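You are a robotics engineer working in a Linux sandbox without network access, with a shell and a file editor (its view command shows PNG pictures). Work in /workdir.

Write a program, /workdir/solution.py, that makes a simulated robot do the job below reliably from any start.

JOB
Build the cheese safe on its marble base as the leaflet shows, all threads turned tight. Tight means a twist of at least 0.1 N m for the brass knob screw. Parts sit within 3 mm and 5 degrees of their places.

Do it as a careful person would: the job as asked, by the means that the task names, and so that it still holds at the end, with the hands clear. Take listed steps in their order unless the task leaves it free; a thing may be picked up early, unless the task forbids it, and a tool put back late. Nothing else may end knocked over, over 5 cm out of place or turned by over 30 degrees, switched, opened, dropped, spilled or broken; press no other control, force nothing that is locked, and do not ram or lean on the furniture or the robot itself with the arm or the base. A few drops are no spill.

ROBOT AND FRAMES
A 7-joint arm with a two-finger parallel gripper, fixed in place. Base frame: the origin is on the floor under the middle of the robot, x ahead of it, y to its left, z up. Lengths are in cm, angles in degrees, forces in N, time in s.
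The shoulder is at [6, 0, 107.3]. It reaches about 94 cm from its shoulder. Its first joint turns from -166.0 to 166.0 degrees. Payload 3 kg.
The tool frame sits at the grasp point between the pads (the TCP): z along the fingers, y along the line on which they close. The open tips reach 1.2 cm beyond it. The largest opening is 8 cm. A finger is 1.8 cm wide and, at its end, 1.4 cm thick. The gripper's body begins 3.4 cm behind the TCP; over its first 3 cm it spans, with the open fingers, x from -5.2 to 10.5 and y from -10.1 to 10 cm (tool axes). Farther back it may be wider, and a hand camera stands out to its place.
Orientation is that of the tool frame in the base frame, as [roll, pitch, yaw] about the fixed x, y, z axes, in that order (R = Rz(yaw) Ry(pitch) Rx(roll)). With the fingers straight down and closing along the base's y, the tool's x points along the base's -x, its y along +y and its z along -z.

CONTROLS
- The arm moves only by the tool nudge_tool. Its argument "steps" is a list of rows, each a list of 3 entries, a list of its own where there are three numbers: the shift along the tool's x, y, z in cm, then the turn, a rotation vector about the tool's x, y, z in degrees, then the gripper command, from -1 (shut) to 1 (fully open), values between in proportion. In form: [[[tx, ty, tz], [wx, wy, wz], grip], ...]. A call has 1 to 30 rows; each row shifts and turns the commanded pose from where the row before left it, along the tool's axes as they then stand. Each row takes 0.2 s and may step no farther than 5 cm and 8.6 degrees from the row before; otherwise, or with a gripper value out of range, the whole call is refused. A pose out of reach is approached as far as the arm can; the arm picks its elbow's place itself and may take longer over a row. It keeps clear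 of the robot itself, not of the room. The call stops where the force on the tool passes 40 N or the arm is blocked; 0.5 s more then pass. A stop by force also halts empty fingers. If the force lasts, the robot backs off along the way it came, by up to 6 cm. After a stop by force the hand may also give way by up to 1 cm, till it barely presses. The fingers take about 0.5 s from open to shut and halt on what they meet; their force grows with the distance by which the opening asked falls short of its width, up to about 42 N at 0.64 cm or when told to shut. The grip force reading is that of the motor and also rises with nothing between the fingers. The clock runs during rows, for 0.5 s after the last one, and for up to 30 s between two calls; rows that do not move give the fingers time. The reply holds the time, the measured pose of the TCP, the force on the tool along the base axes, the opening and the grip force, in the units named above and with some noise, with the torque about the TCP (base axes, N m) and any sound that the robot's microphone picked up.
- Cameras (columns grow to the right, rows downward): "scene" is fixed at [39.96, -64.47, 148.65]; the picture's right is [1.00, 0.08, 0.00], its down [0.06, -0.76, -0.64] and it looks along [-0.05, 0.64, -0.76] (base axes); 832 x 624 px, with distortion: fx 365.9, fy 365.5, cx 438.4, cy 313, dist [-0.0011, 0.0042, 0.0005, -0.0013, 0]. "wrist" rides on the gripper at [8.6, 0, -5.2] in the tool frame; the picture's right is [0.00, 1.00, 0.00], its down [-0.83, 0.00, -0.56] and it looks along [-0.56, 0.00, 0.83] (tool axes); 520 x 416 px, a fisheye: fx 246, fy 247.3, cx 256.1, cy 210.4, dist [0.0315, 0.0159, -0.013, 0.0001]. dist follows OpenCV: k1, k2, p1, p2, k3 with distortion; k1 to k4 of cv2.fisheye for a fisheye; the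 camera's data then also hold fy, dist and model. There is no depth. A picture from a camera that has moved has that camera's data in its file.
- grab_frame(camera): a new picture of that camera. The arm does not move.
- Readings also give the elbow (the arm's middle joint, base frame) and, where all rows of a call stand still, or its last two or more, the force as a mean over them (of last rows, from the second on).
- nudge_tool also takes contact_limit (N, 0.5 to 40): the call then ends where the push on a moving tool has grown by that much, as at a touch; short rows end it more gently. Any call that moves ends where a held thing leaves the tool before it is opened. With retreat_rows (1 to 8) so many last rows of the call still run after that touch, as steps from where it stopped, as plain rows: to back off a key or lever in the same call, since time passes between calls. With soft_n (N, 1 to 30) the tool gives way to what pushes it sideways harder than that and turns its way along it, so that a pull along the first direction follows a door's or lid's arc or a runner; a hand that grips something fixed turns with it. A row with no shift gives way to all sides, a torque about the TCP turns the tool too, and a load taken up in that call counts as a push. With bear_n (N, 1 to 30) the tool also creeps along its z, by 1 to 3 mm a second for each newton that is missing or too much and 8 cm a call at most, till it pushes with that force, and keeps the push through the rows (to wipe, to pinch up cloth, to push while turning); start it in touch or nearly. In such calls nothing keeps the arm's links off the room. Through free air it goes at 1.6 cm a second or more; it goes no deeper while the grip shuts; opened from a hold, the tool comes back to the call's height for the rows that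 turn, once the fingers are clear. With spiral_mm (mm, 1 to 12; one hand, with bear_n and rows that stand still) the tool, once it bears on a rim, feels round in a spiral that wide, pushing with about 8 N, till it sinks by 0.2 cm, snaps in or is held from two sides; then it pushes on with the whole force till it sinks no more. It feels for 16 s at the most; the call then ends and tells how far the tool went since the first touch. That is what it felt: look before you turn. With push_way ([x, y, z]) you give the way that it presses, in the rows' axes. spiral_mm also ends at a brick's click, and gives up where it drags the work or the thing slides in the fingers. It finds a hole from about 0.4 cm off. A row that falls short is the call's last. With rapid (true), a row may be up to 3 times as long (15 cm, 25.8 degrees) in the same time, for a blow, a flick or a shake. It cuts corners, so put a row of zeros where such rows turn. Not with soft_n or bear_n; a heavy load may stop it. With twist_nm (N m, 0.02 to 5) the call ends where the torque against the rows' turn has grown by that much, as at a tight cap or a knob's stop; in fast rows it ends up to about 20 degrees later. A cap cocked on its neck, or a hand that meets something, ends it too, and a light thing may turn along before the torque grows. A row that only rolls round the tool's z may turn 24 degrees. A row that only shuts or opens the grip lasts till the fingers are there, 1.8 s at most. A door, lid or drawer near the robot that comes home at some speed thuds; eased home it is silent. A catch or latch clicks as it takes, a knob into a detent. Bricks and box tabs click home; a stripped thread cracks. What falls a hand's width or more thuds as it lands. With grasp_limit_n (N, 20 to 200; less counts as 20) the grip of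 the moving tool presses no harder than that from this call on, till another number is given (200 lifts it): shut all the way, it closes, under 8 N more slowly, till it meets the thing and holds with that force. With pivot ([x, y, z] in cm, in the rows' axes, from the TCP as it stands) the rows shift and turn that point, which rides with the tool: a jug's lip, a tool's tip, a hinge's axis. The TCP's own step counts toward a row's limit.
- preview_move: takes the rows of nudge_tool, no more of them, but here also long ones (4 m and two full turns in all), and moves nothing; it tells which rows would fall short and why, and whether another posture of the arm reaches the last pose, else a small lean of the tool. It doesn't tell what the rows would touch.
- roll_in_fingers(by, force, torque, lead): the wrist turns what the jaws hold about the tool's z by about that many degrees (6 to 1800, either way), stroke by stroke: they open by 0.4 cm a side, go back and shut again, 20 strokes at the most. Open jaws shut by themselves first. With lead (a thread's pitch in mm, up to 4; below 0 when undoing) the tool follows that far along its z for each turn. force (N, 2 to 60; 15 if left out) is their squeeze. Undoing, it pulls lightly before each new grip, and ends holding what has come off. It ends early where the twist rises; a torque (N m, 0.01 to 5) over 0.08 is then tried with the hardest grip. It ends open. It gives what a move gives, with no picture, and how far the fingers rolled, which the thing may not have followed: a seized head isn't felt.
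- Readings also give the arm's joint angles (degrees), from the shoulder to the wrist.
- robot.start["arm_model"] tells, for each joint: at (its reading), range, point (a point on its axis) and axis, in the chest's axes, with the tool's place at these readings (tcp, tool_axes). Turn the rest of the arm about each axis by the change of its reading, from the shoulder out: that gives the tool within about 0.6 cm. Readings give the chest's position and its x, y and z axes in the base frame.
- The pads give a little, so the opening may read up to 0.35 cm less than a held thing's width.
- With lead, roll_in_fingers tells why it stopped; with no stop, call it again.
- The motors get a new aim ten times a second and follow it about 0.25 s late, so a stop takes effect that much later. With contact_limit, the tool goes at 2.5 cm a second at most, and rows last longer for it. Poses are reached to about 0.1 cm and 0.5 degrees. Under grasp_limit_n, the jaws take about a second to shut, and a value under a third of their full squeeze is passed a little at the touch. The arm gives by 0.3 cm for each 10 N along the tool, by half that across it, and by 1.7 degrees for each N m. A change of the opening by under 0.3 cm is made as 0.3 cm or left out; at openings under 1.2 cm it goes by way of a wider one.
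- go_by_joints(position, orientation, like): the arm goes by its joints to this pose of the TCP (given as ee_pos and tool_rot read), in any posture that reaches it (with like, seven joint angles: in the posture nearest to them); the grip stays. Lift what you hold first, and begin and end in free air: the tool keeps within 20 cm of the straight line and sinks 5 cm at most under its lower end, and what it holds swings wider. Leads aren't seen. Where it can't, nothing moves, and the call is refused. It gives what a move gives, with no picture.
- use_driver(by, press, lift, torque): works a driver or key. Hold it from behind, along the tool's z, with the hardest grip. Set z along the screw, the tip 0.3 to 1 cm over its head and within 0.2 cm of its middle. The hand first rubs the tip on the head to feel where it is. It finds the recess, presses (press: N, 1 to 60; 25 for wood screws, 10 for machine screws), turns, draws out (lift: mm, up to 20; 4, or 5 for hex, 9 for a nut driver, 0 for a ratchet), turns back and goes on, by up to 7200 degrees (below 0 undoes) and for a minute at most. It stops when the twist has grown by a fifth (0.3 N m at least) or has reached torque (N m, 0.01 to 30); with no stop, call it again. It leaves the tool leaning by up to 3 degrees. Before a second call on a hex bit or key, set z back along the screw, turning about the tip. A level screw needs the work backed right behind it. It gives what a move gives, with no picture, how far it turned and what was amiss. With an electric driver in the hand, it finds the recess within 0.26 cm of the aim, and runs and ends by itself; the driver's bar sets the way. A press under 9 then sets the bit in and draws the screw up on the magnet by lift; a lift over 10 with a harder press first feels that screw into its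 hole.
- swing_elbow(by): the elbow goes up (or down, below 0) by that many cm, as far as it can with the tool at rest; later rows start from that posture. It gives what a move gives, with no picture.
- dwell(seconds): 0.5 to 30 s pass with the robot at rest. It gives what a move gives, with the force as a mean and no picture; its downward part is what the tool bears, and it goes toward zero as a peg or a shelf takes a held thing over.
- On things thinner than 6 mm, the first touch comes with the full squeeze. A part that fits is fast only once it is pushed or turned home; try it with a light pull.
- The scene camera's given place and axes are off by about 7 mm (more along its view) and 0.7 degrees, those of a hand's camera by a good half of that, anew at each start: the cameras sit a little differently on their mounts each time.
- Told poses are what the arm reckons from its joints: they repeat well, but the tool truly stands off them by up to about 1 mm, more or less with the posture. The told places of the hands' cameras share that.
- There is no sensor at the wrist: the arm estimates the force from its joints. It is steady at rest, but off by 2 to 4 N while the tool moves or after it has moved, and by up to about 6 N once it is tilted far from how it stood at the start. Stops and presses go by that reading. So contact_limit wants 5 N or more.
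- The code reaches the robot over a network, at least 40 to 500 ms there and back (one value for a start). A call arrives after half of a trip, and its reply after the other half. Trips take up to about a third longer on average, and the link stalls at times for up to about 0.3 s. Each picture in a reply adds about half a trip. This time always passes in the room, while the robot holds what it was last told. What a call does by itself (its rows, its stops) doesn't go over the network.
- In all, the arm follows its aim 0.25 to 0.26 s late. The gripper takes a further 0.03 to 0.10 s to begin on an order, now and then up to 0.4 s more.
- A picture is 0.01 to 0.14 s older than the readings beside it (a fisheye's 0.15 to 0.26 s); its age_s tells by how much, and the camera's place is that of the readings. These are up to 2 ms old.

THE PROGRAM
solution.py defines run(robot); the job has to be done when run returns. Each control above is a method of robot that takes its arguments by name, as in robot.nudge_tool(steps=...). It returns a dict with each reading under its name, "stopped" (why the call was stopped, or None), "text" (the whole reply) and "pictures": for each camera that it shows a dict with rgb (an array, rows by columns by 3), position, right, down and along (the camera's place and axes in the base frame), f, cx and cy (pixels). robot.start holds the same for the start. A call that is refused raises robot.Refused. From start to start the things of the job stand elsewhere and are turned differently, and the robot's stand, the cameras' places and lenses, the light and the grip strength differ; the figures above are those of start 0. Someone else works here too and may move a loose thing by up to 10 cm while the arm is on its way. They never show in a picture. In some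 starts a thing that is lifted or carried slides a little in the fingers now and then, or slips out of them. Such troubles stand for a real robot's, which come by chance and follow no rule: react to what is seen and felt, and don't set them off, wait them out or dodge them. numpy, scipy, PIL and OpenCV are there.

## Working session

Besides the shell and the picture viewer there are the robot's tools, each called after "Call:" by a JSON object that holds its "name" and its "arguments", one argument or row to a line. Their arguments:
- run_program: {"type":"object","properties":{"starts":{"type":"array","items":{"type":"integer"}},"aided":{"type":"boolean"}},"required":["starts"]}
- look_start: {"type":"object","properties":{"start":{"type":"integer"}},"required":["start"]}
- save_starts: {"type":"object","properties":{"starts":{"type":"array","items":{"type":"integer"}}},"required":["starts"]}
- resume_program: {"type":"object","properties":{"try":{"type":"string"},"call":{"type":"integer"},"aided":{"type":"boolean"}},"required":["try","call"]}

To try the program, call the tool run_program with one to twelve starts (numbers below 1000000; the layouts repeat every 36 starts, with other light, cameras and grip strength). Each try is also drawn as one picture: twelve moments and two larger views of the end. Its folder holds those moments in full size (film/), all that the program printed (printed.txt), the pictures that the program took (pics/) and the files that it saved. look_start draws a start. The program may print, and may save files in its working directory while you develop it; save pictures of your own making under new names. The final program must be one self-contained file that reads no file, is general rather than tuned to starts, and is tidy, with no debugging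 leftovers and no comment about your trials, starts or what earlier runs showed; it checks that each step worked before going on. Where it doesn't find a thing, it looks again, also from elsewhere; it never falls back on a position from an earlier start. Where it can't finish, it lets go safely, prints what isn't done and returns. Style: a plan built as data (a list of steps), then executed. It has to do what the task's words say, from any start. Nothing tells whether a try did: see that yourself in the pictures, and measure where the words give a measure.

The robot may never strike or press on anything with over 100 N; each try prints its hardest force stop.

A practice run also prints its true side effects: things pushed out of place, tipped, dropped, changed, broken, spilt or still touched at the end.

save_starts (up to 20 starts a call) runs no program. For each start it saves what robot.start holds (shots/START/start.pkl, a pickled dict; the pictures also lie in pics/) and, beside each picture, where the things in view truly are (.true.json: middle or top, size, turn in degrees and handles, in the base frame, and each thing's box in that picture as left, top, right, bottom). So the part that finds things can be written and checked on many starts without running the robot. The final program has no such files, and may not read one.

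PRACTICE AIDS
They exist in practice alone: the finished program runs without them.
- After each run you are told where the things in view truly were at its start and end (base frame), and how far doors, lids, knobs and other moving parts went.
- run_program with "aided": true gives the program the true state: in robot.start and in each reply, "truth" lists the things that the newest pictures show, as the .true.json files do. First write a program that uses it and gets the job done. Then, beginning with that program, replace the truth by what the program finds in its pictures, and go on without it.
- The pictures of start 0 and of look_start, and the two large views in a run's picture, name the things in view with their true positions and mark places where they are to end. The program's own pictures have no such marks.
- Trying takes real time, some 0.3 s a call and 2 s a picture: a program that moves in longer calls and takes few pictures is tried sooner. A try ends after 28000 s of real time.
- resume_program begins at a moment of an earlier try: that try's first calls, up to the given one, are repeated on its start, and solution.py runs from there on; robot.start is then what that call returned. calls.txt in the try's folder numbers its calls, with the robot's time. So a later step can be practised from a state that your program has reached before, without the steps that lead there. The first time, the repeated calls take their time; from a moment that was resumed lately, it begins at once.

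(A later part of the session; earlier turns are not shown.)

```bash
cd /workdir; cat src/h_hands.py
```

```text
# ---------------------------------------------------------------------------------- handling

class Handling(NamedTuple):
    """How a kind of part is held."""
    height: float       # of the grasp point over the foot of the standing part
    ledge: float        # of the surface under the fingertips over that foot
    width: float        # that the fingers read when they hold it
    opening: float      # of the fingers as they come in
    yaws: range         # the hand's possible headings in the part's frame
    tilts: tuple        # the hand's possible tilts
    play: tuple         # how much the part may shift and turn in the fingers, in the tool's axes
    pinches: tuple      # the heights at which it can be taken when it has fallen over


ANY_YAW, ANY_TILT = range(0, 360, 10), (0, 10, 15, -10, -15, -20, -24, -28, -32, -36, -40, -45)
ROUND_PLAY = (0.3, 0.1, 0.05, 0.5, 1, 0)
HANDLING = {
    "sleeve": Handling(3.3, 0.0, 2.3, 4.0, ANY_YAW, ANY_TILT, ROUND_PLAY, (2.1, 3.3)),
    "shelf": Handling(2.1, 0.6, 2.7, 4.4, ANY_YAW, ANY_TILT, ROUND_PLAY, ()),
    "post": Handling(10.5, 0.0, 2.17, 3.6, range(0, 360, 90), (0,), (0.2, 0.1, 0.04, 0.7, 1, 1), (8, 10.5, 6, 3)),
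    "panel": Handling(9.8, 0.0, 0.55, 2.2, range(180, 181), (0,), (0.2, 0.03, 0.04, 0.3, 0.7, 0.3), (9.2,)),
    "roof": Handling(2.55, ROOF_PLATE, 4.27, 6.4, ANY_YAW, ANY_TILT, (0.2, 0.1, 0.04, 0.3, 0.7, 1), ()),
    "knob": Handling(1.6, 0.0, 3.3, 5.0, ANY_YAW, ANY_TILT, ROUND_PLAY, (0.9,)),
    "screw": Handling(2.75, 1.3, 0.9, 2.4, range(0, 360, 5), (10, -10), (0.15, 0.05, 0.03, 0, 0, 0), (1.45, 0.6)),
    "driver": Handling(17.7, 0.0, 3.15, 5.0, range(90, 360, 180), (0,), (0.1, 0.05, 0.04, 0.7, 1, 0), (16.5, 18)),
}
# The turns that leave a part as it was.
SYMMETRIES = {"sleeve": [UPSIDE_DOWN], "post": [UPSIDE_DOWN], "panel": [turn(180 * axis) for axis in (X, Y, Z)]}
# Where on the pads a fallen part may be pinched, in the tool's frame.
PADS = [np.array([x, 0, z]) for x in (0, -0.35, 0.35, -0.62, 0.62) for z in (0, 0.45, 0.75, 0.92)]
HOLDER_HIGH = {"stand": SLAB, "rack": RACK_HIGH, "block": BLOCK_HIGH}
STEEPEST = np.cos(np.radians(72))
SLID_IN_FINGERS = grid(x=(1.0, 0.1), z=(2.0, 0.1), ry=(10, 1)) - (0, 0, 1.5, 0, 0, 0)
SPUN_IN_FINGERS = grid(x=(0.45, 0.15), z=(0.72, 0.12), ry=(7.5, 1.5), rz=(10, 1)) - (0, 0, 0.6, 0, 0, 0)
LEANT_IN_HOLE = grid(rx=(5, 0.4), ry=(5, 0.4))
# Sideways offsets that are tried in turn when a part does not go in.
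OFFSETS = [0.1 * np.array([x, y, 0]) for x, y in ((0, 0), (0, 0), (0, 1), (0, -1), (1, 0), (-1, 0), (1, 1), (-1, -1),
                                                  (1, -1), (-1, 1), (0, 2), (0, -2), (2, 0), (-2, 0))]


class Seat(NamedTuple):
    """Where a part can be put. A lift is the part's height over that place."""
    carrier: Thing      # None for the table
    place: Pose
    mouth: float        # the lift at which it enters
    drop: float = 0.0   # the highest lift at which it may be let go

    def pose(self, lift=0.0):
        return (self.carrier.pose @ self.place if self.carrier else self.place).raised(lift)

    def lift_of(self, part):
        return part.pose.p[2] - self.pose().p[2]

    def turned(self, step):
        """The seat with the part turned about its axis by each multiple of the step."""
        return [self._replace(place=self.place @ Pose(R=turn(yaw * Z))) for yaw in range(0, 360, step)]


def poses_of(part):
    """Poses that describe a part equally well: upright ones if there are any, else with a level y axis if it is round."""
    poses = [turned_about_middle(part.shape, part.pose, R) for R in [np.eye(3)] + SYMMETRIES.get(part.kind, [])]
    if any(pose.lean < 15 for pose in poses) or part.kind not in ROUND + ("screw",):
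        return [pose for pose in poses if pose.lean < 15] or poses
    return [pose @ Pose(R=turn((heading(pose.R[2]) + spin) * Z))
            for pose in poses for spin in ((0,) if pose.lean < 170 else (0, 30, 60))]


def grasps_of(kind, pose):
    """The ways to hold a part that is at a pose, each as a cost and the tool's pose in the part's frame."""
    rule = HANDLING[kind]
    if pose.lean < 15 or not rule.pinches:
        for tilt in rule.tilts:
            tips = TIP * np.cos(np.radians(tilt)) + FINGER_HALF * np.sin(np.radians(abs(tilt)))
            for yaw in rule.yaws:
                yield 0.006 * abs(tilt), Pose(max(rule.height, rule.ledge + tips + 0.12) * Z, pointing(yaw, tilt))
        return
    for yaw in range(0, 360, 180 if kind == "panel" else 90):
        for R in (pointing(yaw, tilt) for tilt in range(-180, 180, 5)):
            _, slope, down = -pose.R[2] @ R
            for rank, height in enumerate(rule.pinches) if down > STEEPEST and abs(slope) < 0.72 else ():
                for pad in PADS:
                    yield 0.4 * (1 - down) + 0.05 * rank + 0.2 * pad @ pad, Pose(height * Z - R @ pad, R)


class Hands:
    """Taking parts and putting them in."""

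    def __init__(self, bench):
        self.arm, self.bench = bench.arm, bench
        self.goals = self.bound_for = None      # the seats that the part in hand may go to, and the chosen one
        self.mishaps = 0                        # since that part was taken

    @property
    def held(self):
        return next(iter(self.bench.load(self.arm)), None)

    def see(self, thing, station):
        """Looks at a thing from over a station, and finds it again if it was moved."""
        for _ in range(3):
            view = self.bench.look_from(station())
            if self.bench.confirm(thing.ground, view):
                return view
            self.bench.find_again(thing.ground)
        raise Trouble(f"the {thing.ground.kind} could not be measured")

    # Choosing a grasp

    def tip_gap(self, tool, opening, others):
        """How far the fingertips stay from the table and from the other things."""
        tips = tool([(x, y, TIP) for x, y in rectangle(2 * FINGER_HALF, opening) + rectangle(2 * FINGER_HALF, opening + 2.8)])
        return min(tips[:, 2].min() - self.bench.table_z, -others.depths(tips).max())

    def ease(self, tools, opening, others, floor=-np.inf):
        """How comfortably the arm takes the poses: 1 with room to spare, below 0 where it can't.

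        It looks no further once the result is below the floor.
        """
        def measures():
            for tool in tools:
                yield min(spare_reach(tool) / 1.3, room_over(tool, opening, self.bench.table_z))
                yield spare_roll(tool) / 12
            yield 4 * self.tip_gap(tools[0], opening, others)
            for tool in tools + [within_reach(tools[-1].raised(7))]:
                yield clearance(tool, opening, others.cloud) / 1.5

        ease = 1.0
        for measure in measures():
            ease = min(ease, measure)
            if ease < floor:
                break
        return ease

    def approach(self, part, tool):
        """From where the hand comes in to a grasp."""
        if part.kind == "screw" and not part.fallen:
            return tool.shifted(3 * part.carrier.pose.R @ -Y + 2 * Z)
        return tool.varied([0, 0, -4.5, 0, 0, 0])

    def best_seat(self, part, grasp, seats, others, floor=-np.inf):
        """The easiest of the seats to reach with a grasp, with its ease; None if all are below the floor."""
        best = floor, None
        for seat in seats:
            up = seat.place.R[2] @ grasp.R
            if -up[2] > STEEPEST - 0.1 and abs(up[1]) < 0.2:
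                tools = [seat.pose(lift) @ grasp for lift in (seat.drop, seat.mouth + 0.5)]
                cost = 0.0002 * abs(wrist_roll(tools[0]))
                ease = self.ease(tools, HANDLING[part.kind].opening, others, best[0] + cost) - cost
                best = max(best, (ease, seat), key=lambda entry: entry[0])
        return best

    def best_grasp(self, part, seats, least):
        """The best way to take a part to one of the seats: its ease, the part's pose and the grasp from that pose."""
        opening, others = HANDLING[part.kind].opening, self.bench.surroundings(part)
        in_holder = part.kind == "screw" and not part.fallen
        beside = self.bench.surroundings(part, part.carrier) if in_holder else others
        ups = np.array([seat.place.R[2] for seat in seats])
        options = [(cost + 0.0002 * abs(wrist_roll(pose @ grasp)), pose, grasp) for pose in poses_of(part)
                   for cost, grasp in grasps_of(part.kind, pose) if (-ups @ grasp.R[:, 2]).max() > STEEPEST]
        merit, best = -np.inf, (least, None, None)
        for cost, pose, grasp in sorted(options, key=lambda option: option[0]):
            tool, floor = pose @ grasp, max(least, merit + cost)
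            if floor > 0.98:
                break
            ease = self.ease([tool, self.approach(part, tool)], opening, beside, floor)
            if pose.lean >= 15 and HANDLING[part.kind].pinches and ease > floor:
                ease = min(ease, clearance(grasp, opening, part.shape.cloud) / 0.6)
            if ease > floor:
                ease = min(ease, self.best_seat(part, grasp, seats, others, floor)[0])
            if ease > floor:
                merit, best = ease - cost, (ease, pose, grasp)
        return best

    def rests(self, part):
        """Where a part can be set down upright."""
        if part.kind in ("panel", "screw", "driver"):
            return part.home.turned(180 if part.kind == "panel" else 30)
        return [seat for spot in self.bench.free_spots(part) for seat in Seat(None, Pose(spot), 0.7).turned(30)]

    def beds(self, part):
        """Where a fallen part can be laid down so that a slanting hand gets at its top."""
        others, rule, beds = self.bench.surroundings(part), HANDLING[part.kind], []
        for spot in self.bench.free_spots(part) if rule.pinches and part.kind != "panel" else ():
            for yaw in range(0, 360, 30):
                R = turn(yaw * Z) @ turn(90 * Y)
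                bed = Pose(spot - R @ part.shape.middle + part.shape.cloud[:, 0].max() * Z, R)
                tools = [Pose(bed(rule.pinches[0] * Z) + 2 * Z, pointing(yaw + flip, tilt))
                         for flip, tilt in ((180, 40), (0, -50))]
                if max(self.ease([tool], rule.opening, others, 0.6) for tool in tools) > 0.6:
                    beds += Seat(None, bed, 0.7).turned(90)
        return beds

    def plan(self, part, seats):
        """A grasp and the seats that it serves: the given ones, or else places from which to take the part anew."""
        over = part.fallen and 15 < part.pose.lean < (165 if part.kind in SYMMETRIES else 181)
        choices = [lambda: [] if over and part.kind == "post" else seats]
        if part.fallen:
            choices += [lambda: self.rests(part), lambda: self.beds(part) if over else []]
        for least in (0.2, 0.0) if part.fallen else (-0.4,):
            for goals in (choice() for choice in choices):
                _, pose, grasp = self.best_grasp(part, goals, least) if goals else (least, None, None)
                if grasp:
                    dbg("grasp", part.kind, "yaw", hand_yaw(grasp.R), "tilt", tilt_of(grasp), (_, tilt_of(pose @ grasp), pose.lean), grasp.p, "to", goals[0].carrier and goals[0].carrier.kind, goals[0].place.lean)
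                    part.pose, self.goals = pose, goals
                    return grasp
        raise Trouble(f"the hand cannot get at the {part.kind} or at its place")

    # Taking a part

    def come_near(self, part, seats):
        """Brings the open hand close to a part, measuring it on the way, and returns the grasp."""
        arm, bench, rule = self.arm, self.bench, HANDLING[part.kind]
        arm.grip(rule.opening if part.kind == "screw" else min(OPEN, rule.opening + 2))
        for _ in range(4):
            grasp, planned = self.plan(part, seats), part.pose
            views = [self.see(part, lambda: self.approach(part, part.pose @ grasp))]
            if planned.gap(part.pose)[0] < 1.0 and planned.gap(part.pose)[1] < 10:
                arm.creep(self.approach(part, part.pose @ grasp))
                views.append(arm.picture())
                if bench.confirm(part.ground, views[-1], 0.2):
                    if part.colours is None:
                        bench.learn_colours(part, views)
                    return grasp
        raise Trouble(f"the {part.kind} could not be measured")

    def pick(self, part, seats):
        """Takes a part in such a way that it can go into one of the seats, or come nearer to that."""
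        arm, rule, holder = self.arm, HANDLING[part.kind], part.carrier
        grasp = self.come_near(part, seats)
        tool = part.pose @ grasp
        before = self.approach(part, tool)
        arm.grip(rule.opening)
        arm.move(before)
        if self.tip_gap(tool, rule.opening, self.bench.surroundings(part)) < (0.4 if part.kind == "screw" else 0.2):
            arm.creep(tool.raised(0.5))
            if arm.feel(tool.raised(-0.75), pace=0.1):
                raise Trouble(f"the fingers did not meet what the {part.kind} rests on")
            arm.move(arm.aim.raised(0.1))
        else:
            arm.creep(tool)
        arm.grip(0)
        dbg("width", part.kind, arm.width)
        if not rule.width - (0.5 if part.fallen else 0.25) < arm.width < rule.width + 0.25:
            arm.grip(rule.opening)
            arm.creep(before)
            if part.fallen:
                part.lost = True
            raise Trouble(f"the fingers missed the {part.kind}")
        if holder and not part.home:
            part.home = Seat(holder, part.place, HOLDER_HIGH[holder.kind] - part.place.p[2])
        # The shutting fingers centre the part between them and square it up.
        miss = tool.inverse() @ arm.pose
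        part.place = (grasp @ Pose(miss.p * (1, 0, 1), turn(turn_of(miss.R) * Y))).inverse()
        part.carrier, self.bound_for, self.mishaps = arm, None, 0
        if holder or part.fallen:
            arm.lift(part.home.mouth + 0.9 if holder else 2)
        if part.kind == "screw" and holder:
            arm.creep(arm.aim.shifted(before.p - tool.p), 15)

    def measure_hold(self, part, view):
        """Measures how a part sits in the fingers."""
        if self.arm.width < 0.25:
            raise Trouble(f"the {part.kind} is no longer in the fingers")
        view.blockers, grasp, cloud = [], part.place.inverse(), part.shape.cloud
        odd = part.fallen and tilt_of(grasp) > 16
        shape = (FALLEN_SHAPES if odd else HELD_SHAPES)[part.kind]
        play = (0.15, 0.04, 0.15, 0.5, 2, 0) if odd else HANDLING[part.kind].play
        pinch = part.pose(np.clip(grasp.p[2], 0.2, cloud[:, 2].max() - 0.2) * Z)
        level = Pose(pinch, turn((heading(view.tool.R[:, 1]) - 90) * Z))
        if part.kind == "screw":
            fit = fit_pose([view], shape, part.pose, play, level, reaches=(3, 2, 1.5))
        else:
            overlap = part.pose(cloud)[:, 2].max() - view.tool.p[2] + 1.5
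            fit = fit_pose([view], shape, part.pose, play, level, SLID_IN_FINGERS[SLID_IN_FINGERS[:, 2] > -overlap])
        if part.kind == "roof" and fit.quality < 0.8:
            fit = fit_pose([view], shape, part.pose, (0.1, 0.1, 0.1, 0.3, 0.7, 1), level, SPUN_IN_FINGERS)
        dbg_fit(part.kind, [view], shape, part.pose, fit, "held")
        if fit.quality > 0.45:
            part.pose = fit.pose

    # Putting it in

    def lookout(self, part, carrier, tool):
        """A pose near the tool's from which the carrier shows past the part in the fingers."""
        view, shape, ahead = self.arm.last_view, self.bench.outline_of(carrier), toward(hand_yaw(tool.R))

        def merit(pose):
            count = len(view.imagined(pose, [(part.shape, pose @ part.place)]).sight(shape, carrier.pose)[0])
            return min(count, 90) - norm(pose.p - tool.p)

        return max((within_reach(tool.shifted(by * ahead)) for by in range(3, 22, 2)), key=merit)

    def release_lift(self, part, seat):
        """The least lift at which the hand is still clear of what is around a seat."""
        others, opening, lift = self.bench.surroundings(part), HANDLING[part.kind].opening, seat.drop
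        while lift > 0.05 and self.ease([seat.pose(lift - 0.1) @ part.place.inverse()], opening, others, 0.45) > 0.45:
            lift -= 0.1
        return lift

    def insert(self, part):
        """Brings the held part over one of its goals, lowers it until it is in, and lets go."""
        arm, bench = self.arm, self.bench
        seat = self.bound_for = self.best_seat(part, part.place.inverse(), self.goals, bench.surroundings(part))[1]
        if seat is None:
            raise Trouble(f"the {part.kind} has turned in the fingers")
        carrier, in_sight = seat.carrier, seat.carrier and part.kind != "roof"

        def tool(lift, offset=np.zeros(3)):
            return seat.pose(lift).shifted(turn(seat.pose().yaw * Z) @ offset) @ part.place.inverse()

        if in_sight:
            view = self.see(carrier, lambda: tool(seat.mouth))
        else:
            if carrier:
                self.see(carrier, lambda: self.lookout(part, carrier, tool(seat.mouth + 6.8)))
            view = bench.look_from(tool(seat.mouth))
        self.measure_hold(part, view)
        bench.fly(tool(seat.mouth))
        arm.creep(tool(seat.mouth + 0.5))
        for offset in OFFSETS:
            view = arm.picture()
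            self.measure_hold(part, view)
            if in_sight and not bench.confirm(carrier, view, 0.15):
                raise Trouble(f"the {carrier.kind} is not under the {part.kind}")
            arm.move(tool(seat.mouth + 0.3, offset))
            if not arm.feel(tool(seat.mouth - 0.6, offset), 7, 0.15):
                dbg("stuck", part.kind, offset, seat.pose(seat.mouth).inverse()(part.pose.p))
                if not carrier:
                    return self.let_go(part, seat)
            if seat.lift_of(part) < seat.mouth - 0.42:
                release = self.release_lift(part, seat)
                arm.feel(tool(release if release > 0.05 else -0.35, offset), 9 if carrier else 6, 0.4 if carrier else 0.15)
                dbg("down", part.kind, offset, release, seat.lift_of(part) - release)
                if seat.lift_of(part) < release + 0.25 or not carrier:
                    return self.let_go(part, seat)
            arm.creep(arm.aim.raised(seat.mouth + 0.5 - seat.lift_of(part)), 20)
        raise Trouble(f"the {part.kind} does not go in")

    def let_go(self, part, seat):
        """Leaves a part in its seat. It counts as lost unless it is then seen there."""
        arm = self.arm
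        arm.grip(HANDLING[part.kind].opening)
        part.place, part.carrier, part.fallen = seat.place, seat.carrier, not seat.carrier
        arm.lift(6, 9)
        if part.fallen:
            arm.grip(OPEN)
            part.lost = not self.bench.examine(part)
        elif part.kind != "screw":
            part.lost = not self.sits(part, arm.picture())

    def sits(self, part, view):
        """Whether a picture shows a part at its place."""
        if part.kind == "screw":
            head = part.pose(np.c_[patch(0.4), np.full(len(patch(0.4)), SCREW_HIGH - 0.1)])
            sign = Clues([view], self.bench.scene(part), part).at(head).mean()
            dbg("screw colour", sign)
            return sign > 0.15
        if part.kind == "driver":
            return self.bench.fit(part, [view], (0.1, 0.1, 0.1, 0.7, 0.7, 0), frame=part.pose.raised(2),
                                  moves=LEANT_IN_HOLE).quality > 0.45
        fit = self.bench.fit(part, [view], (0.08, 0.08, 0.15, 0, 0, 0))
        return fit.quality > 0.5 and abs(fit.x[2]) < 0.3

    def transfer(self, part, seats):
        """Gets a part into one of the seats, by way of resting places where one grasp won't do."""
        for _ in range(5):
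            if part.lost:
                self.retrieve(part)
            if part.carrier is seats[0].carrier:
                return
            if part is not self.held:
                self.pick(part, seats)
            self.insert(part)
        raise Trouble(f"the {part.kind} did not get to its place")

    def touch(self, point, R):
        """The height over the table at which the shut fingertips meet something at a point."""
        arm, tool = self.arm, Pose(point + TIP * Z, R)
        arm.grip(0)
        arm.creep(tool.raised(1.5))
        arm.feel(tool.raised(-0.6), 7, 0.15)
        height = arm.pose.p[2] - TIP - self.bench.table_z
        arm.move(arm.aim.raised(2))
        return height

    # After a mishap

    def recover(self):
        """Gets the hand clear. A part that it still holds is kept the first time, and set down the next."""
        arm, part = self.arm, self.held
        arm.grip(0 if part else min(OPEN, max(arm.opening, arm.width + 1.5)))
        if part and arm.width < 0.25:
            part.hand_to(None)
            part.lost = True
        arm.lift(2.5, 20)
        self.mishaps += 1
        if self.held and self.mishaps > 1:
            self.set_down(part)

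    def set_down(self, part):
        self.goals = self.rests(part)
        self.insert(part)

    def retrieve(self, part):
        """Finds a part that got away: in its seat, back in its holder or wherever it fell."""
        arm, bench = self.arm, self.bench
        part.hand_to(None)
        fell = part.pose
        bench.fly(arm.aim)
        arm.grip(OPEN)
        for seat in (self.bound_for, part.home):
            if seat and seat.carrier and norm((seat.pose().p - fell.p)[:2]) < 3:
                view = self.see(seat.carrier, lambda: Pose(seat.pose().p, pointing(azimuth(fell.p))))
                part.place, part.carrier = seat.place, seat.carrier
                if self.sits(part, view):
                    part.lost = part.fallen = False
                    return
                part.place, part.carrier = fell, None
        bench.trace(part)

    # Bringing things within reach

    def make_way(self, holder, lack, most, *hold):
        """If lack() is above zero, slides a holder over free table, by so much at the most, to where it is not."""
        bench, was = self.bench, holder.pose
        if lack() <= 0:
            return
        cloud, half = bench.surroundings(holder, *bench.load(holder)).cloud, holder.shape.cloud[:, :2].max(0)

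        def merit(shift):
            beyond = [np.abs(was.shifted(share * shift).inverse()(cloud)[:, :2]) - half for share in (0.3, 0.65, 1)]
            corners = was.shifted(shift)([(x, y, 0) for x, y in rectangle(*2 * half)])
            room = min(1.5, min(map(bench.from_edge, corners)) + 1, *(b.max(1).min() for b in beyond))
            if room < 0:
                return -np.inf
            holder.pose = was.shifted(shift)
            return room - 0.1 * norm(shift) - 3 * max(lack() + 0.5, 0)

        shift = max([np.zeros(3)] + [length * toward(angle) for length in np.linspace(most / 9, most, 9)
                                     for angle in range(0, 360, 15)], key=merit)
        dbg("make way", holder.kind, shift, merit(shift), lack())
        holder.pose = was
        if not shift.any():
            raise Trouble(f"there is no room to slide the {holder.kind}")
        self.slide(holder, shift, *hold)

    def slide(self, holder, shift, grasps, width, *gripped):
        """Slides a holder over the table by one of the grasps, given in its frame."""
        arm, bench, opening = self.arm, self.bench, min(OPEN, width + 2)
        others = bench.surroundings(holder, *gripped)

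        def merit(grasp):
            tool = holder.pose @ grasp
            return (min(self.ease([tool], opening, others), spare_reach(tool.shifted(shift)))
                    - 0.002 * abs(wrist_roll(tool)) - 0.004 * tilt_of(tool))

        grasp = max(grasps, key=merit)
        dbg("slide", holder.kind, shift, merit(grasp), tilt_of(grasp))
        arm.grip(opening)
        self.see(holder, lambda: holder.pose @ grasp)
        arm.creep(within_reach((holder.pose @ grasp).raised(4), 0.3))
        arm.creep(holder.pose @ grasp)
        arm.grip(0)
        start = arm.pose.p
        if abs(arm.width - width) < 0.3:
            arm.feel(arm.aim.shifted(shift), 30, 0.25)
        arm.grip(opening)
        holder.pose = holder.pose.shifted((arm.pose.p - start) * (1, 1, 0))
        arm.lift(5, 9)
        self.see(holder, lambda: holder.pose @ grasp)
```

```bash
cd /workdir; cat src/i_job.py; cat dev/dbg.py dev/lib.py dev/build.py dev/sum.py dev/tr.sh dev/sub.py
```

```text
# --------------------------------------------------------------------------------------- job

KNOB_TOP = KNOB_SEAT + KNOB_HIGH
POST_TOP = SOCKET_FLOOR + POST_HIGH
# For the parts that go over the rod: the height of the foot at the end, and the farthest that it may drop.
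ON_ROD = {"sleeve": (SLAB, 11), "shelf": (SLAB + SLEEVE_HIGH, 7), "roof": (ROOF_SEAT, 0), "knob": (KNOB_SEAT, 0.3)}
TWIST = 0.35            # N m, for the knob screw
ROD_GRASPS = [Pose((ROD_TOP - 1.6) * Z, pointing(yaw, tilt)) for yaw in ANY_YAW for tilt in (0, 15, 30)]
BLOCK_GRASPS = [Pose((0, -4.3, 4.0), pointing(yaw, sign * tilt))
                for yaw, sign in ((90, 1), (-90, -1)) for tilt in range(0, 46, 5)]


def lack_of_reach(points):
    """By how much the farthest of the points is too far for a hand that points straight down."""
    return 0.4 - min(spare_reach(Pose(point, DOWN)) for point in points)


class Job:
    """The steps of the job. Each raises Trouble if it did not work, and can then be run again."""

    def __init__(self, robot):
        self.robot, self.arm = robot, Arm(robot)
        self.bench = Bench(self.arm)
        self.hands = Hands(self.bench)
        self.base = self.views = self.block_was = None

    def find_base(self):
        bench = self.bench
        self.views = bench.survey()
        bench.things, bench.table_z = [], table_height_of(self.views)
        bench.table_tint = table_tint_of(self.views, bench.table_z)
        chart = bench.chart(self.views)
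        bench.table_top = chart.table_top()
        if not bench.discover("base", chart, rough=True):
            raise Trouble("the base was not found")
        self.base = bench.one("base")
        if not bench.calibrate():
            raise Trouble("the base could not be measured")

    def find_parts(self):
        bench = self.bench
        chart = bench.chart(self.views or bench.survey(turned=-8))
        self.views = None
        missing = [kind for kind in LOOKS if not bench.all(kind) and not bench.discover(kind, chart)]
        if set(missing) - {"leaflet"}:
            raise Trouble("not found: " + ", ".join(missing))

    def slide_on(self, kind):
        """Puts a part over the rod; first slides the base aside if the rod is in the arm's way to it."""
        hands, part, (height, drop) = self.hands, self.bench.one(kind), ON_ROD[kind]
        seats = Seat(self.base, Pose(height * Z), ROD_TOP - height, drop).turned(90 if kind == "roof" else 30)
        if kind != "knob" and not (part.carrier or part.lost or part.fallen):
            hands.make_way(self.base, lambda: 0.1 - hands.best_grasp(part, seats, -1)[0], 12, ROD_GRASPS, 1.3)
        hands.transfer(part, seats)

    def bring_base_near(self):
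        """Draws the base nearer by its rod if the hand could not get over its far side."""
        over = [SOCKET * toward(yaw) + (POST_TOP + PANEL_HIGH + 0.5) * Z for yaw in range(0, 360, 90)]
        self.hands.make_way(self.base, lambda: lack_of_reach(self.base.pose(over)), 14, ROD_GRASPS, 1.3)

    def next_of(self, kind):
        """Of the parts of a kind that are not in the safe, one that is astray, or else the nearest."""
        return min((part for part in self.bench.all(kind) if part.lost or part.carrier is not self.base),
                   key=lambda part: (isinstance(part.carrier, Thing) and not part.lost, norm(part.pose.p - SHOULDER)))

    def views_round(self, thing):
        self.arm.grip(OPEN)
        return [self.hands.see(thing, lambda: Pose(thing.pose.p, pointing(azimuth(thing.pose.p) + yaw)))
                for yaw in (-35, 55, 145)]

    def read_grooves(self):
        """Finds which way each post's grooves face."""
        bench, stand = self.bench, self.bench.one("stand")
        views = self.views_round(stand)
        for post in bench.load(stand):
            fits = [bench.fit(post, views, (0.15, 0.15, 0.03, 0.5, 0.5, 2), post.pose @ Pose.upright((0, 0, 0), yaw))
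                    for yaw in range(0, 360, 90)]
            post.pose = max(fits, key=lambda fit: fit.quality).pose

    def set_post(self, corner):
        x, y = corner
        place = Pose.upright((x, y, SOCKET_FLOOR), heading((-x, -y)) - 45)
        self.hands.transfer(self.next_of("post"), [Seat(self.base, place, SLAB - SOCKET_FLOOR)])

    def measure_posts(self):
        views = self.views_round(self.base)
        for post in self.bench.all("post"):
            post.pose = self.bench.fit(post, views, (0.02, 0.02, 0.02, 0.5, 0.5, 1)).pose

    def bring_rack_near(self):
        """Draws the rack nearer by its nearest panel if the hand could not get at the farthest."""
        rack, rule, panel = self.bench.one("rack"), HANDLING["panel"], self.next_of("panel")
        tops = [(x, y, RACK_HIGH + rule.height + 0.9) for x, y in SLOTS]
        grasps = [panel.place @ Pose(rule.height * Z, pointing(yaw)) for yaw in (0, 180)]
        self.hands.make_way(rack, lambda: lack_of_reach(rack.pose(tops)), 4.5, grasps, rule.width, panel)

    def set_panel(self, side):
        tops = [min((post.place(POST_HIGH * Z) for post in self.bench.all("post")),
                    key=lambda top: norm(top[:2] - CORNERS[corner % 4])) for corner in (side, side + 1)]
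        place = Pose.upright((*(tops[0] + tops[1])[:2] / 2, SLAB), heading(tops[1] - tops[0]))
        self.hands.transfer(self.next_of("panel"), Seat(self.base, place, POST_TOP - SLAB, 3).turned(180))

    def bring_block_near(self):
        """Draws the screwdriver's block nearer if the hand could not lift the screwdriver out."""
        block, driver = self.bench.one("block"), self.bench.one("driver")
        lifted, was = [(HANDLING["driver"].height + BLOCK_HIGH + 0.4) * Z], block.pose
        if lack_of_reach(driver.pose(lifted)) > 0:
            self.block_was = self.block_was or was
            self.hands.make_way(block, lambda: lack_of_reach(driver.pose(lifted)), 9, BLOCK_GRASPS, 5.9)

    def push_block_back(self):
        block = self.bench.one("block")
        if self.block_was and norm(self.block_was.p - block.pose.p) > 2.5:
            self.hands.slide(block, (self.block_was.p - block.pose.p) * (1, 1, 0), BLOCK_GRASPS, 5.9)

    def set_screw(self):
        """Puts the screw into the knob, turns it down with the fingers and feels how high its head stands."""
        arm, hands, base, screw = self.arm, self.hands, self.base, self.bench.one("screw")
        hands.transfer(screw, Seat(base, Pose((KNOB_TOP - 0.9) * Z), 0.9, 0.4).turned(30))

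        def tool():
            return Pose(base.pose((KNOB_TOP + 1.75) * Z), pointing(azimuth(base.pose.p) + 45))

        hands.see(base, tool)
        arm.grip(2.2)
        arm.creep(tool().raised(3))
        self.bench.confirm(base, arm.picture(), 0.15)
        arm.move(tool().raised(3))
        arm.creep(tool())
        arm.grip(0)
        if arm.width < 0.25:
            screw.lost = True
            raise Trouble("the screw is not in the knob")
        for _ in range(3):
            arm.note(self.robot.roll_in_fingers(by=720, force=15, torque=0.06, lead=0.8))
            if arm.stopped:
                break
        arm.grip(2.2)
        arm.lift(4, 9)
        top = hands.touch(base.pose((KNOB_TOP + 0.4) * Z), tool().R) - KNOB_TOP
        dbg("screw top", top)
        screw.lost = top < 0.15
        if not 0.15 < top < 0.65:
            raise Trouble("the screw did not run in")
        screw.place = Pose((KNOB_TOP - 1.3) * Z)

    def take_driver(self):
        """Takes the screwdriver from its block, along its axis."""
        arm, bench, hands, driver = self.arm, self.bench, self.hands, self.bench.one("driver")
        if driver.home:
            hands.transfer(driver, hands.rests(driver))
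        arm.grip(OPEN)
        views = []
        for yaw in (0, 90):
            R = min((pointing(driver.pose.yaw + yaw + flip) for flip in (0, 180)),
                    key=lambda R: abs(wrist_roll(Pose(driver.pose.p, R)) - 45))
            views.append(hands.see(driver, lambda: Pose(driver.pose.p - 2 * toward(hand_yaw(R)), R)))
        home = driver.home or Seat(driver.carrier, driver.place, BLOCK_HIGH - driver.place.p[2], 0.5)
        driver.pose = bench.fit(driver, views, (0.1, 0.1, 0.05, 0.7, 0.7, 0), frame=driver.pose.raised(2),
                                moves=LEANT_IN_HOLE).pose
        driver.home = home
        hands.pick(driver, home.turned(180))

    def tighten(self):
        arm, bench, hands, base, driver = self.arm, self.bench, self.hands, self.base, self.bench.one("driver")
        rule = HANDLING["driver"]
        self.take_driver()

        def tool(offset=np.zeros(3)):
            R = pointing(azimuth(base.pose.p) + 45)
            return Pose(base.pose(offset + (KNOB_TOP + 1.0) * Z) - R @ driver.place.p, R)

        def check_hold(view):
            hands.measure_hold(driver, view)
            if arm.width < rule.width - 0.3 or tilt_of(driver.place) > 3:
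                raise Trouble("the screwdriver has shifted in the fingers")

        check_hold(hands.see(base, tool))
        for offset in OFFSETS[:6]:
            arm.creep(tool())
            view = arm.picture()
            check_hold(view)
            bench.confirm(base, view, 0.15)
            arm.move(tool(offset))
            reply = self.robot.use_driver(by=720, press=10, lift=4, torque=TWIST)
            arm.note(reply)
            depth = driver.pose.p[2] - base.pose.p[2] - KNOB_TOP
            dbg("driven", reply.get("turned"), arm.stopped, depth)
            arm.move(arm.aim.raised(1.5))
            if "twist" in (reply["stopped"] or "") and depth < 0.15:
                return
        raise Trouble("the screw did not come tight")

    def return_driver(self):
        driver = self.bench.one("driver")
        self.hands.transfer(driver, self.hands.rests(driver))

    def withdraw(self):
        """Sets down what the hand still holds, and takes the hand up and away."""
        arm, part = self.arm, self.hands.held
        if part:
            spot = next(self.bench.free_spots(part))
            self.bench.fly(Pose(spot, arm.aim.R))
            arm.feel(arm.aim.raised(spot[2] - part.pose(part.shape.cloud)[:, 2].min() - 1), 7, 0.3)
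            arm.grip(HANDLING[part.kind].opening)
            part.hand_to(None)
        self.bench.fly(arm.aim)


PLAN = ([("find the base", Job.find_base), ("find the parts", Job.find_parts),
         ("slide the sleeve over the rod", Job.slide_on, "sleeve"),
         ("slide the shelf over the rod", Job.slide_on, "shelf"),
         ("bring the base within reach", Job.bring_base_near),
         ("see how the posts are turned", Job.read_grooves)]
        + [(f"set post {i + 1}", Job.set_post, corner) for i, corner in enumerate(CORNERS)]
        + [("measure the posts", Job.measure_posts), ("bring the panels within reach", Job.bring_rack_near)]
        + [(f"slide in panel {side + 1}", Job.set_panel, side) for side in range(4)]
        + [("put on the roof", Job.slide_on, "roof"), ("put on the knob", Job.slide_on, "knob"),
           ("bring the screwdriver within reach", Job.bring_block_near),
           ("run the screw into the knob", Job.set_screw), ("tighten the screw", Job.tighten),
           ("put the screwdriver back", Job.return_driver), ("push its block back", Job.push_block_back),
           ("take the hand away", Job.withdraw)])


def attempt(job, name, step, *arguments):
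    """Runs a step until it has worked, five times at the most; tells whether it did."""
    dbg_step(job, name)
    for count in range(5):
        try:
            if count:
                job.hands.recover()
            step(job, *arguments)
            return True
        except (Trouble, job.robot.Refused) as trouble:
            print(f"{name}: {trouble}")
            dbg("TROUBLE", name, trouble)
    return False


def run(robot):
    job = Job(robot)
    for index, entry in enumerate(PLAN):
        if not attempt(job, *entry):
            attempt(job, *PLAN[-1])
            print("Not done: " + "; ".join(name for name, *_ in PLAN[index:-1]) + ".")
            return
    print("The cheese safe is built.")


import pickle, time, atexit
np.set_printoptions(suppress=True, precision=2, linewidth=200)
_SKIP=('clock','ee_pos','tool_rot','wrist_force','torque','width','grasp_force','joint angles','elbow','chest position','chest axes','mean force','stopped')
_LOG=open('trace.txt','w'); _REC=dict(views=[],fits=[],steps=[],shapes={}); _N=[0]
_NAMES={'marble base':'base','beech spacer sleeve':'sleeve','round cheese shelf':'shelf','grooved post':'post','gauze panel':'panel','green safe roof':'roof','white china knob':'knob','brass knob screw':'screw','post holder':'stand','panel holder':'rack','screwdriver holder':'block','cross screwdriver':'driver'}
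def dbg(*a): print(*[round(float(x),2) if isinstance(x,(float,np.floating)) else tuple(round(float(y),2) for y in x) if isinstance(x,tuple) else x for x in a],file=_LOG,flush=True)
def dbg_reply(o):
    _REC.setdefault('arm',[]).append((_N[0],o['ee_pos'],o['tool_rot'],o['elbow'],o['joint angles']))
    dbg('  .',_N[0],o['clock'],o['ee_pos'],o['tool_rot'],o.get('mean force',o['wrist_force']),'E%s J%s'%(o['elbow'],o['joint angles']) if 0 else '',o['width'],(o['stopped'] or '')[:90],*[l[:200] for l in o['text'].split('\n') if l.split(':')[0] not in _SKIP and not l.startswith(('joints allow','stopped in row','truth'))])
def dbg_fit(kind,views,shape,pose,fit,tag=''):
    dbg('   fit',len(_REC['fits']),tag,kind,[v.index for v in views],'q%.2f'%fit.quality,'n%d'%fit.count,np.r_[fit.pose.p-pose.p,turn_of(fit.pose.R@pose.R.T)],'|',fit.pose.p,fit.pose.yaw,_truth(kind,fit.pose,views[-1]))
    _REC['fits'].append((kind,tag,[(v.index,v.camera.p,v.camera.R,[(_key(s),p.p,p.R) for s,p in v.blockers]) for v in views],_key(shape),pose.p,pose.R,fit.pose.p,fit.pose.R,fit.quality))
def _key(s):
    k=hash((s.rows.round(2).tobytes(),len(s.solids),len(s.walls))); _REC['shapes'].setdefault(k,(s.rows.astype(np.float32),s.walls,s.solids)); return k
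def _truth(kind,pose,v):
    T=[t for t in v.truth if _NAMES.get(t['name'])==kind]
    if not T: return ''
    mid=pose([0,0,SHAPES[kind].cloud[:,2].max()/2]); t=min(T,key=lambda t:norm(t['centre']-mid))
    return f"T {mid-t['centre']} {wrap(pose.yaw-t['yaw']):.0f} tilt {t['tilt']}"
def dbg_step(job,name):
    dbg('STEP',name,'call',_N[0],'cpu %.0f'%time.process_time()); b=job.bench; P=lambda p:None if p is None else (p.p,p.R)
    _REC['steps'].append(dict(name=name,call=_N[0],mount=P(job.arm.mount),told=P(job.arm.told_mount),opening=job.arm.opening,table=(b.table_z,b.table_tint,b.table_top),
        things=[(t.kind,P(t.place),-1 if t.carrier is job.arm else b.things.index(t.carrier) if t.carrier else None) for t in b.things],
        extra=[(t.lost,t.fallen,None if t.colours is None else (np.flatnonzero(t.colours>1e-6).astype(np.int32),t.colours[t.colours>1e-6]),t.home and (b.things.index(t.home.carrier),P(t.home.place),t.home.mouth,t.home.drop)) for t in b.things] if name.startswith(('tighten','put the screwd','push')) else [], was=P(job.block_was)))
_picture=Arm.picture
def _pic(self):
    v=_picture(self); v.index=len(_REC['views']); v.truth=_LAST[0].get('truth',[])
    _REC['views'].append(dict(call=_N[0],tool=(v.tool.p,v.tool.R),width=self.width,f=v.focal,c=v.centre,dist=v.distortion,truth=v.truth)); dbg('   view',v.index,'call',_N[0]); return v
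Arm.picture=_pic; _LAST=[None]
_SEEN={}
def _watch(o):
    for t in o.get('truth',[]):
        k=_NAMES.get(t['name'],t['name'])
        if k in('post','panel'): continue
        c=np.array(t['centre']); old=_SEEN.get(k); _SEEN[k]=(c,_N[0])
        if old is not None and norm(c-old[0])>1 and abs(c[2]-old[0][2])<.3 and c[2]<(83 if k=='base' else 77): dbg('MOVED',k,old[0],'->',c,'calls',old[1],_N[0])
def dbg_truth(kind):
    dbg('TRUTH',kind,[(t['centre'],t['yaw'],t['tilt']) for t in _LAST[0].get('truth',[]) if _NAMES.get(t['name'])==kind and (kind not in('post','panel') or t['tilt']>3 or abs(t['centre'][2]-80.8)>.3 and kind=='post' or kind=='panel' and min(abs(t['centre'][2]-z) for z in (79.7,81.1))>.3)])
class _Robot:
    def __init__(s,r): s._r=r; s.start=r.start; s.Refused=r.Refused
    def __getattr__(s,n):
        def call(**k):
            _N[0]+=1; _LAST[0]=getattr(s._r,n)(**k); _watch(_LAST[0]); return _LAST[0]
        return call
_run=run
RESUME=None
def run(robot):
    robot=_Robot(robot)
    try:
        if RESUME:
            folder,name=RESUME; st=[s for s in pickle.load(open(f'/workdir/runs/{folder}/rec.pkl','rb'))['steps'] if s['name']==name][-1] if isinstance(folder,str) else folder
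            _N[0]=st['call']; robot.start=dict(robot.start); robot.start['pictures']=robot.grab_frame(camera='wrist')['pictures']
            init=Job.__init__
            def restore(job,r):
                init(job,r); b=job.bench; job.arm.mount=Pose(*st['mount']); job.arm.told_mount=Pose(*st['told']); job.arm.opening=st['opening']; b.table_z,b.table_tint,b.table_top=st['table']
                b.things=[Thing(k,Pose(*p)) for k,p,_ in st['things']]
                for t,(_,_,c) in zip(b.things,st['things']): t.carrier=None if c is None else job.arm if c<0 else b.things[c]
                for t,(l,f,c,h) in zip(b.things,st.get('extra',[])):
                    t.lost,t.fallen=l,f; t.home=h and Seat(b.things[h[0]],Pose(*h[1]),h[2],h[3])
                    if c: t.colours=np.zeros(np.prod(BINS),np.float32); t.colours[c[0]]=c[1]
                job.block_was=st.get('was') and Pose(*st['was'])
                if job.hands.held: job.hands.goals=job.hands.rests(job.hands.held)
                job.base=b.one('base'); job.views=None; job.arm.picture()
            Job.__init__=restore; del PLAN[:[p[0] for p in PLAN].index(name)]
        _run(robot)
    finally:
        dbg('END cpu %.0f'%time.process_time()); pickle.dump(_REC,open('rec.pkl','wb'))
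import glob,pickle,sys
dbg=dbg_truth=dbg_fit=dbg_reply=dbg_step=lambda *a:None
for _f in sorted(glob.glob('/workdir/src/*.py')): exec(compile(open(_f).read(),_f,'exec'))
def tool_of(o): return Pose(o['ee_pos'],Rotation.from_euler('xyz',o['tool_rot'],degrees=True).as_matrix())
def save(name,ims,cols=None):
    cols=cols or len(ims); H=max(i.shape[0] for i in ims);W=max(i.shape[1] for i in ims)
    ims=[cv2.copyMakeBorder(np.clip(i,0,255).astype(np.uint8),0,H-i.shape[0],0,W-i.shape[1],0) for i in ims]
    while len(ims)%cols: ims.append(ims[0]*0)
    cv2.imwrite('/workdir/view/'+name+'.png',np.vstack([np.hstack(ims[i:i+cols]) for i in range(0,len(ims),cols)])[:,:,::-1])
def overlay(v,items,size=500,pad=15,box=None):
    S=[v.sight(s,p) for s,p in items]; uv=np.vstack([s[1] for s in S]+[np.zeros((0,2))])
    if box is None:
        if len(uv)==0: box=(0,0,520)
        else:
            lo,hi=uv.min(0)-pad,uv.max(0)+pad; w=(hi-lo).max(); c=(lo+hi)/2; box=(c[0]-w/2,c[1]-w/2,w)
    k=size/box[2]; M=np.array([[k,0,-box[0]*k],[0,k,-box[1]*k]])
    im=np.clip(cv2.warpAffine(v.image,M,(size,size),flags=cv2.INTER_CUBIC),0,255).astype(np.uint8).copy()
    for _,u,n,c in S:
        if len(u)==0: continue
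        d,st=v.match(u,n,c,1.5)
        for p,dd,s in zip(u,d,st):
            q=(M@np.r_[p,1]*16).astype(int); cv2.circle(im,tuple(int(a) for a in q),22,(0,255,255) if abs(dd)<.8 and s>2.5 else (255,0,0),-1,cv2.LINE_AA,4)
    return im
def rect(v,pose,half,res,step=None):
    g=np.arange(-half,half+1e-9,res); P=pose(g[None,:,None]*X-g[:,None,None]*Y)
    im=np.clip(v.sample(v.project(P),v.image),0,255).astype(np.uint8).copy(); n=len(g)
    if step:
        for a in np.arange(-np.floor(half/step)*step,half,step):
            i=int(round((a+half)/res)); ov=im.copy(); cv2.line(ov,(i,0),(i,n),(255,0,0),1); cv2.line(ov,(0,i),(n,i),(255,0,0),1); w=.25 if abs(a)>1e-6 else .6; im=cv2.addWeighted(im,1-w,ov,w,0)
    return im
np.set_printoptions(suppress=True,precision=3,linewidth=150)
def S(p,s=1,sy=None): return Pose(p,np.diag([s,s if sy is None else sy,1]))
def views_of(run):
    out=[]; p=pickle.load(open('/workdir/shots/0/start.pkl','rb'))['pictures']['wrist']
    for tag,im,tp,tR,w,mp,mR in pickle.load(open(glob.glob(f'/workdir/runs/{run}*/views.pkl')[0],'rb')):
        v=View(dict(p,rgb=im),Pose(tp,tR),w,Pose(mp,mR)); v.tag=tag; out.append(v)
    return out
def label(im,t):
    im=np.clip(im,0,255).astype(np.uint8).copy(); cv2.putText(im,str(t),(4,14),0,.5,(255,0,0),1,cv2.LINE_AA); return im
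class Run:
    def __init__(s,name):
        s.dir=glob.glob(f'/workdir/runs/{name}')[0]; s.rec=pickle.load(open(s.dir+'/rec.pkl','rb')); s.pics=sorted(glob.glob(s.dir+'/pics/*_wrist.png'),key=lambda f:int(f.split('/')[-1].split('_')[0]))
    def shape(s,k):
        sh=Shape(); r,sh.walls,sh.solids=s.rec['shapes'][k]; sh.rows=r.astype(float); return sh
    def view(s,i,mount=None):
        m=s.rec['views'][i]; im=cv2.imread(s.pics[len(s.pics)-len(s.rec['views'])+i])[:,:,::-1]
        v=View(dict(rgb=im,f=m['f'][0],fy=m['f'][1],cx=m['c'][0],cy=m['c'][1],dist=m['dist'][::-1][1:]),Pose(*m['tool']),m['width'],mount or Pose(*s.rec['steps'][-1]['mount'])); v.truth=m['truth']; v.index=i; return v
    def fit(s,n):
        kind,tag,views,k,p0,R0,p1,R1,q=s.rec['fits'][n]; V=[]
        for i,cp,cR,bl in views:
            v=s.view(i); v.camera=Pose(cp,cR); v.blockers=[(s.shape(kk),Pose(p,R)) for kk,p,R in bl]; V.append(v)
        return V,s.shape(k),Pose(p0,R0),Pose(p1,R1)
    def show(s,n,size=450,**k):
        V,sh,_,p=s.fit(n); return label(overlay(V[0],[(sh,p)],size,**k),f"{s.dir[14:]} fit{n} q{s.rec['fits'][n][-1]:.2f}")
class FakeArm:
    pose=aim=Pose([40,30,100],DOWN); width=opening=8.0
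def world(run,name):
    """A Hands object with the world model of a run at a step"""
    R=Run(run); st=[s for s in R.rec['steps'] if s['name'].startswith(name)][-1]; arm=FakeArm(); arm.mount=Pose(*st['mount']); b=Bench(arm); b.table_z,b.table_tint,b.table_top=st['table']
    b.things=[Thing(k,Pose(*p)) for k,p,_ in st['things']]
    for t,(_,_,c) in zip(b.things,st['things']): t.carrier=None if c is None else arm if c<0 else b.things[c]
    return R,b,Hands(b)
def explain(h,tool,opening,others):
    gaps={}
    for t in h.bench.standing():
        c=clearance(tool,opening,t.pose(t.shape.cloud))
        if c<2: gaps[t.kind]=round(min(c,gaps.get(t.kind,9)),2)
    return 'reach %.2f room %.2f roll %.0f tip %.2f'%(spare_reach(tool),room_over(tool,opening,h.bench.table_z),spare_roll(tool),h.tip_gap(tool,opening,others)),{k:float(v) for k,v in gaps.items()}
"""build.py [final] | [resume RUN 'step name'] | [tail files]"""
import glob,sys,re,pickle
s=''.join(open(f).read() for f in sorted(glob.glob('/workdir/src/*.py')))
a=sys.argv[1:]
if a[:1]==['final']:
    s=''.join(l for l in s.splitlines(True) if not re.match(r'\s*dbg\w*\(',l))
else:
    s+=open('/workdir/dev/dbg.py').read()
    if a[:1]==['resume']:
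        import numpy as np
        folder=glob.glob(f'/workdir/runs/{a[1]}*')[0]; st=[x for x in pickle.load(open(folder+'/rec.pkl','rb'))['steps'] if x['name'].startswith(a[2])][-1]
        s+=f"\nRESUME=(pickle.loads({pickle.dumps(st)!r}),{st['name']!r})\n"; print('resume',folder.split('workdir/')[1],'call',st['call']); a=a[3:]
    for f in a: s+=open(f).read()
open('/workdir/solution.py','w').write(s); compile(s,'solution.py','exec')
"""sum.py RUN [-v]: anomalies in the traces of a run"""
import glob,sys,re
for d in sorted(glob.glob(f'/workdir/runs/{sys.argv[1]}*')):
    out=[]; step=''; low={}; stuck={}
    for l in open(d+'/trace.txt'):
        l=re.sub(' +',' ',l.strip()); w=l.split(' ')
        if w[0]=='STEP': step=' '.join(w[1:-4]); call=w[-3]
        elif w[0]=='fit':
            m=re.search(r'fit (\d+) (\w+ )?(\w+) \[.*?\] q([\d.]+) n(\d+) \[(.*?)\]',l); q=float(m[4]); x=[float(a) for a in m[6].split()]
            if not step.startswith(('find','see how')) and (q<.55 or max(map(abs,x[:3]))>.3 or max(map(abs,x[3:]))>1.5): out.append(f'[{step}] fit{m[1]} {m[2] or ""}{m[3]} q{q} n{m[5]} {x} '+(l[l.index(" T "):] if " T " in l else ''))
        elif w[0]=='stuck': stuck[step]=stuck.get(step,0)+1
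        elif w[0]=='grasp' and 'none' not in l:
            e=[float(a) for a in re.findall(r'[-\d.]+',l[l.index('('):])][:1]
            if min(e)<.2 or float(w[5])>15: out.append(l)
        elif w[0]=='down':
            if not -.45<float(w[-1])<.2: out.append(f'[{step}] '+l)
        elif w[0]=='.':
            m=re.search(r'\] [\d.]+ (\S.*)',l)
            if m and 'changed by as much' not in m[1] and not re.match('fingers rolled|the twist',m[1]) and '[' not in m[1][:3]: out.append(f'[{step}] call {w[1]}: {m[1][:170]}')
        elif w[0] in('view','width','calibration','END') or (w[0]=='find' and w[1]!='again' and step.startswith('find')): pass
        elif l.startswith('panel top') and abs(float(w[2]))<.15 or l.startswith('screw top') and abs(float(w[2])-.42)<.1: pass
        else: out.append(f'[{step}] '+l[:170])
    print('==',d.split('/')[-1],'last:',step,call,'stuck',stuck)
    n=40 if '-v' in sys.argv else 8
    for o in (out if len(out)<=n else out[:n//2]+['...']+out[-n//2:]): print('   ',o)
#!/bin/bash
# tr.sh RUN 'step' [lines] : compact trace from a step on
grep -A${3:-40} "STEP $2" /workdir/runs/$1/trace.txt | grep -v "^   view" | sed -e 's/  */ /g' -e 's/stopped in row \([0-9]*\): the force on the tool changed.*/TOUCH\1/' -e 's/, /,/g' | cut -c1-${4:-150}
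def sub(f,a,b,n=1):
    f=f if '/' in f else __import__('glob').glob('/workdir/src/'+f+'*')[0]
    s=open(f).read(); assert s.count(a)>=1,(f,a); open(f,'w').write(s.replace(a,b,n))
def between(f,a,b,new):
    f=f if '/' in f else __import__('glob').glob('/workdir/src/'+f+'*')[0]
    s=open(f).read(); i=s.index(a); j=s.index(b,i) if b else len(s); open(f,'w').write(s[:i]+new+s[j:])
```

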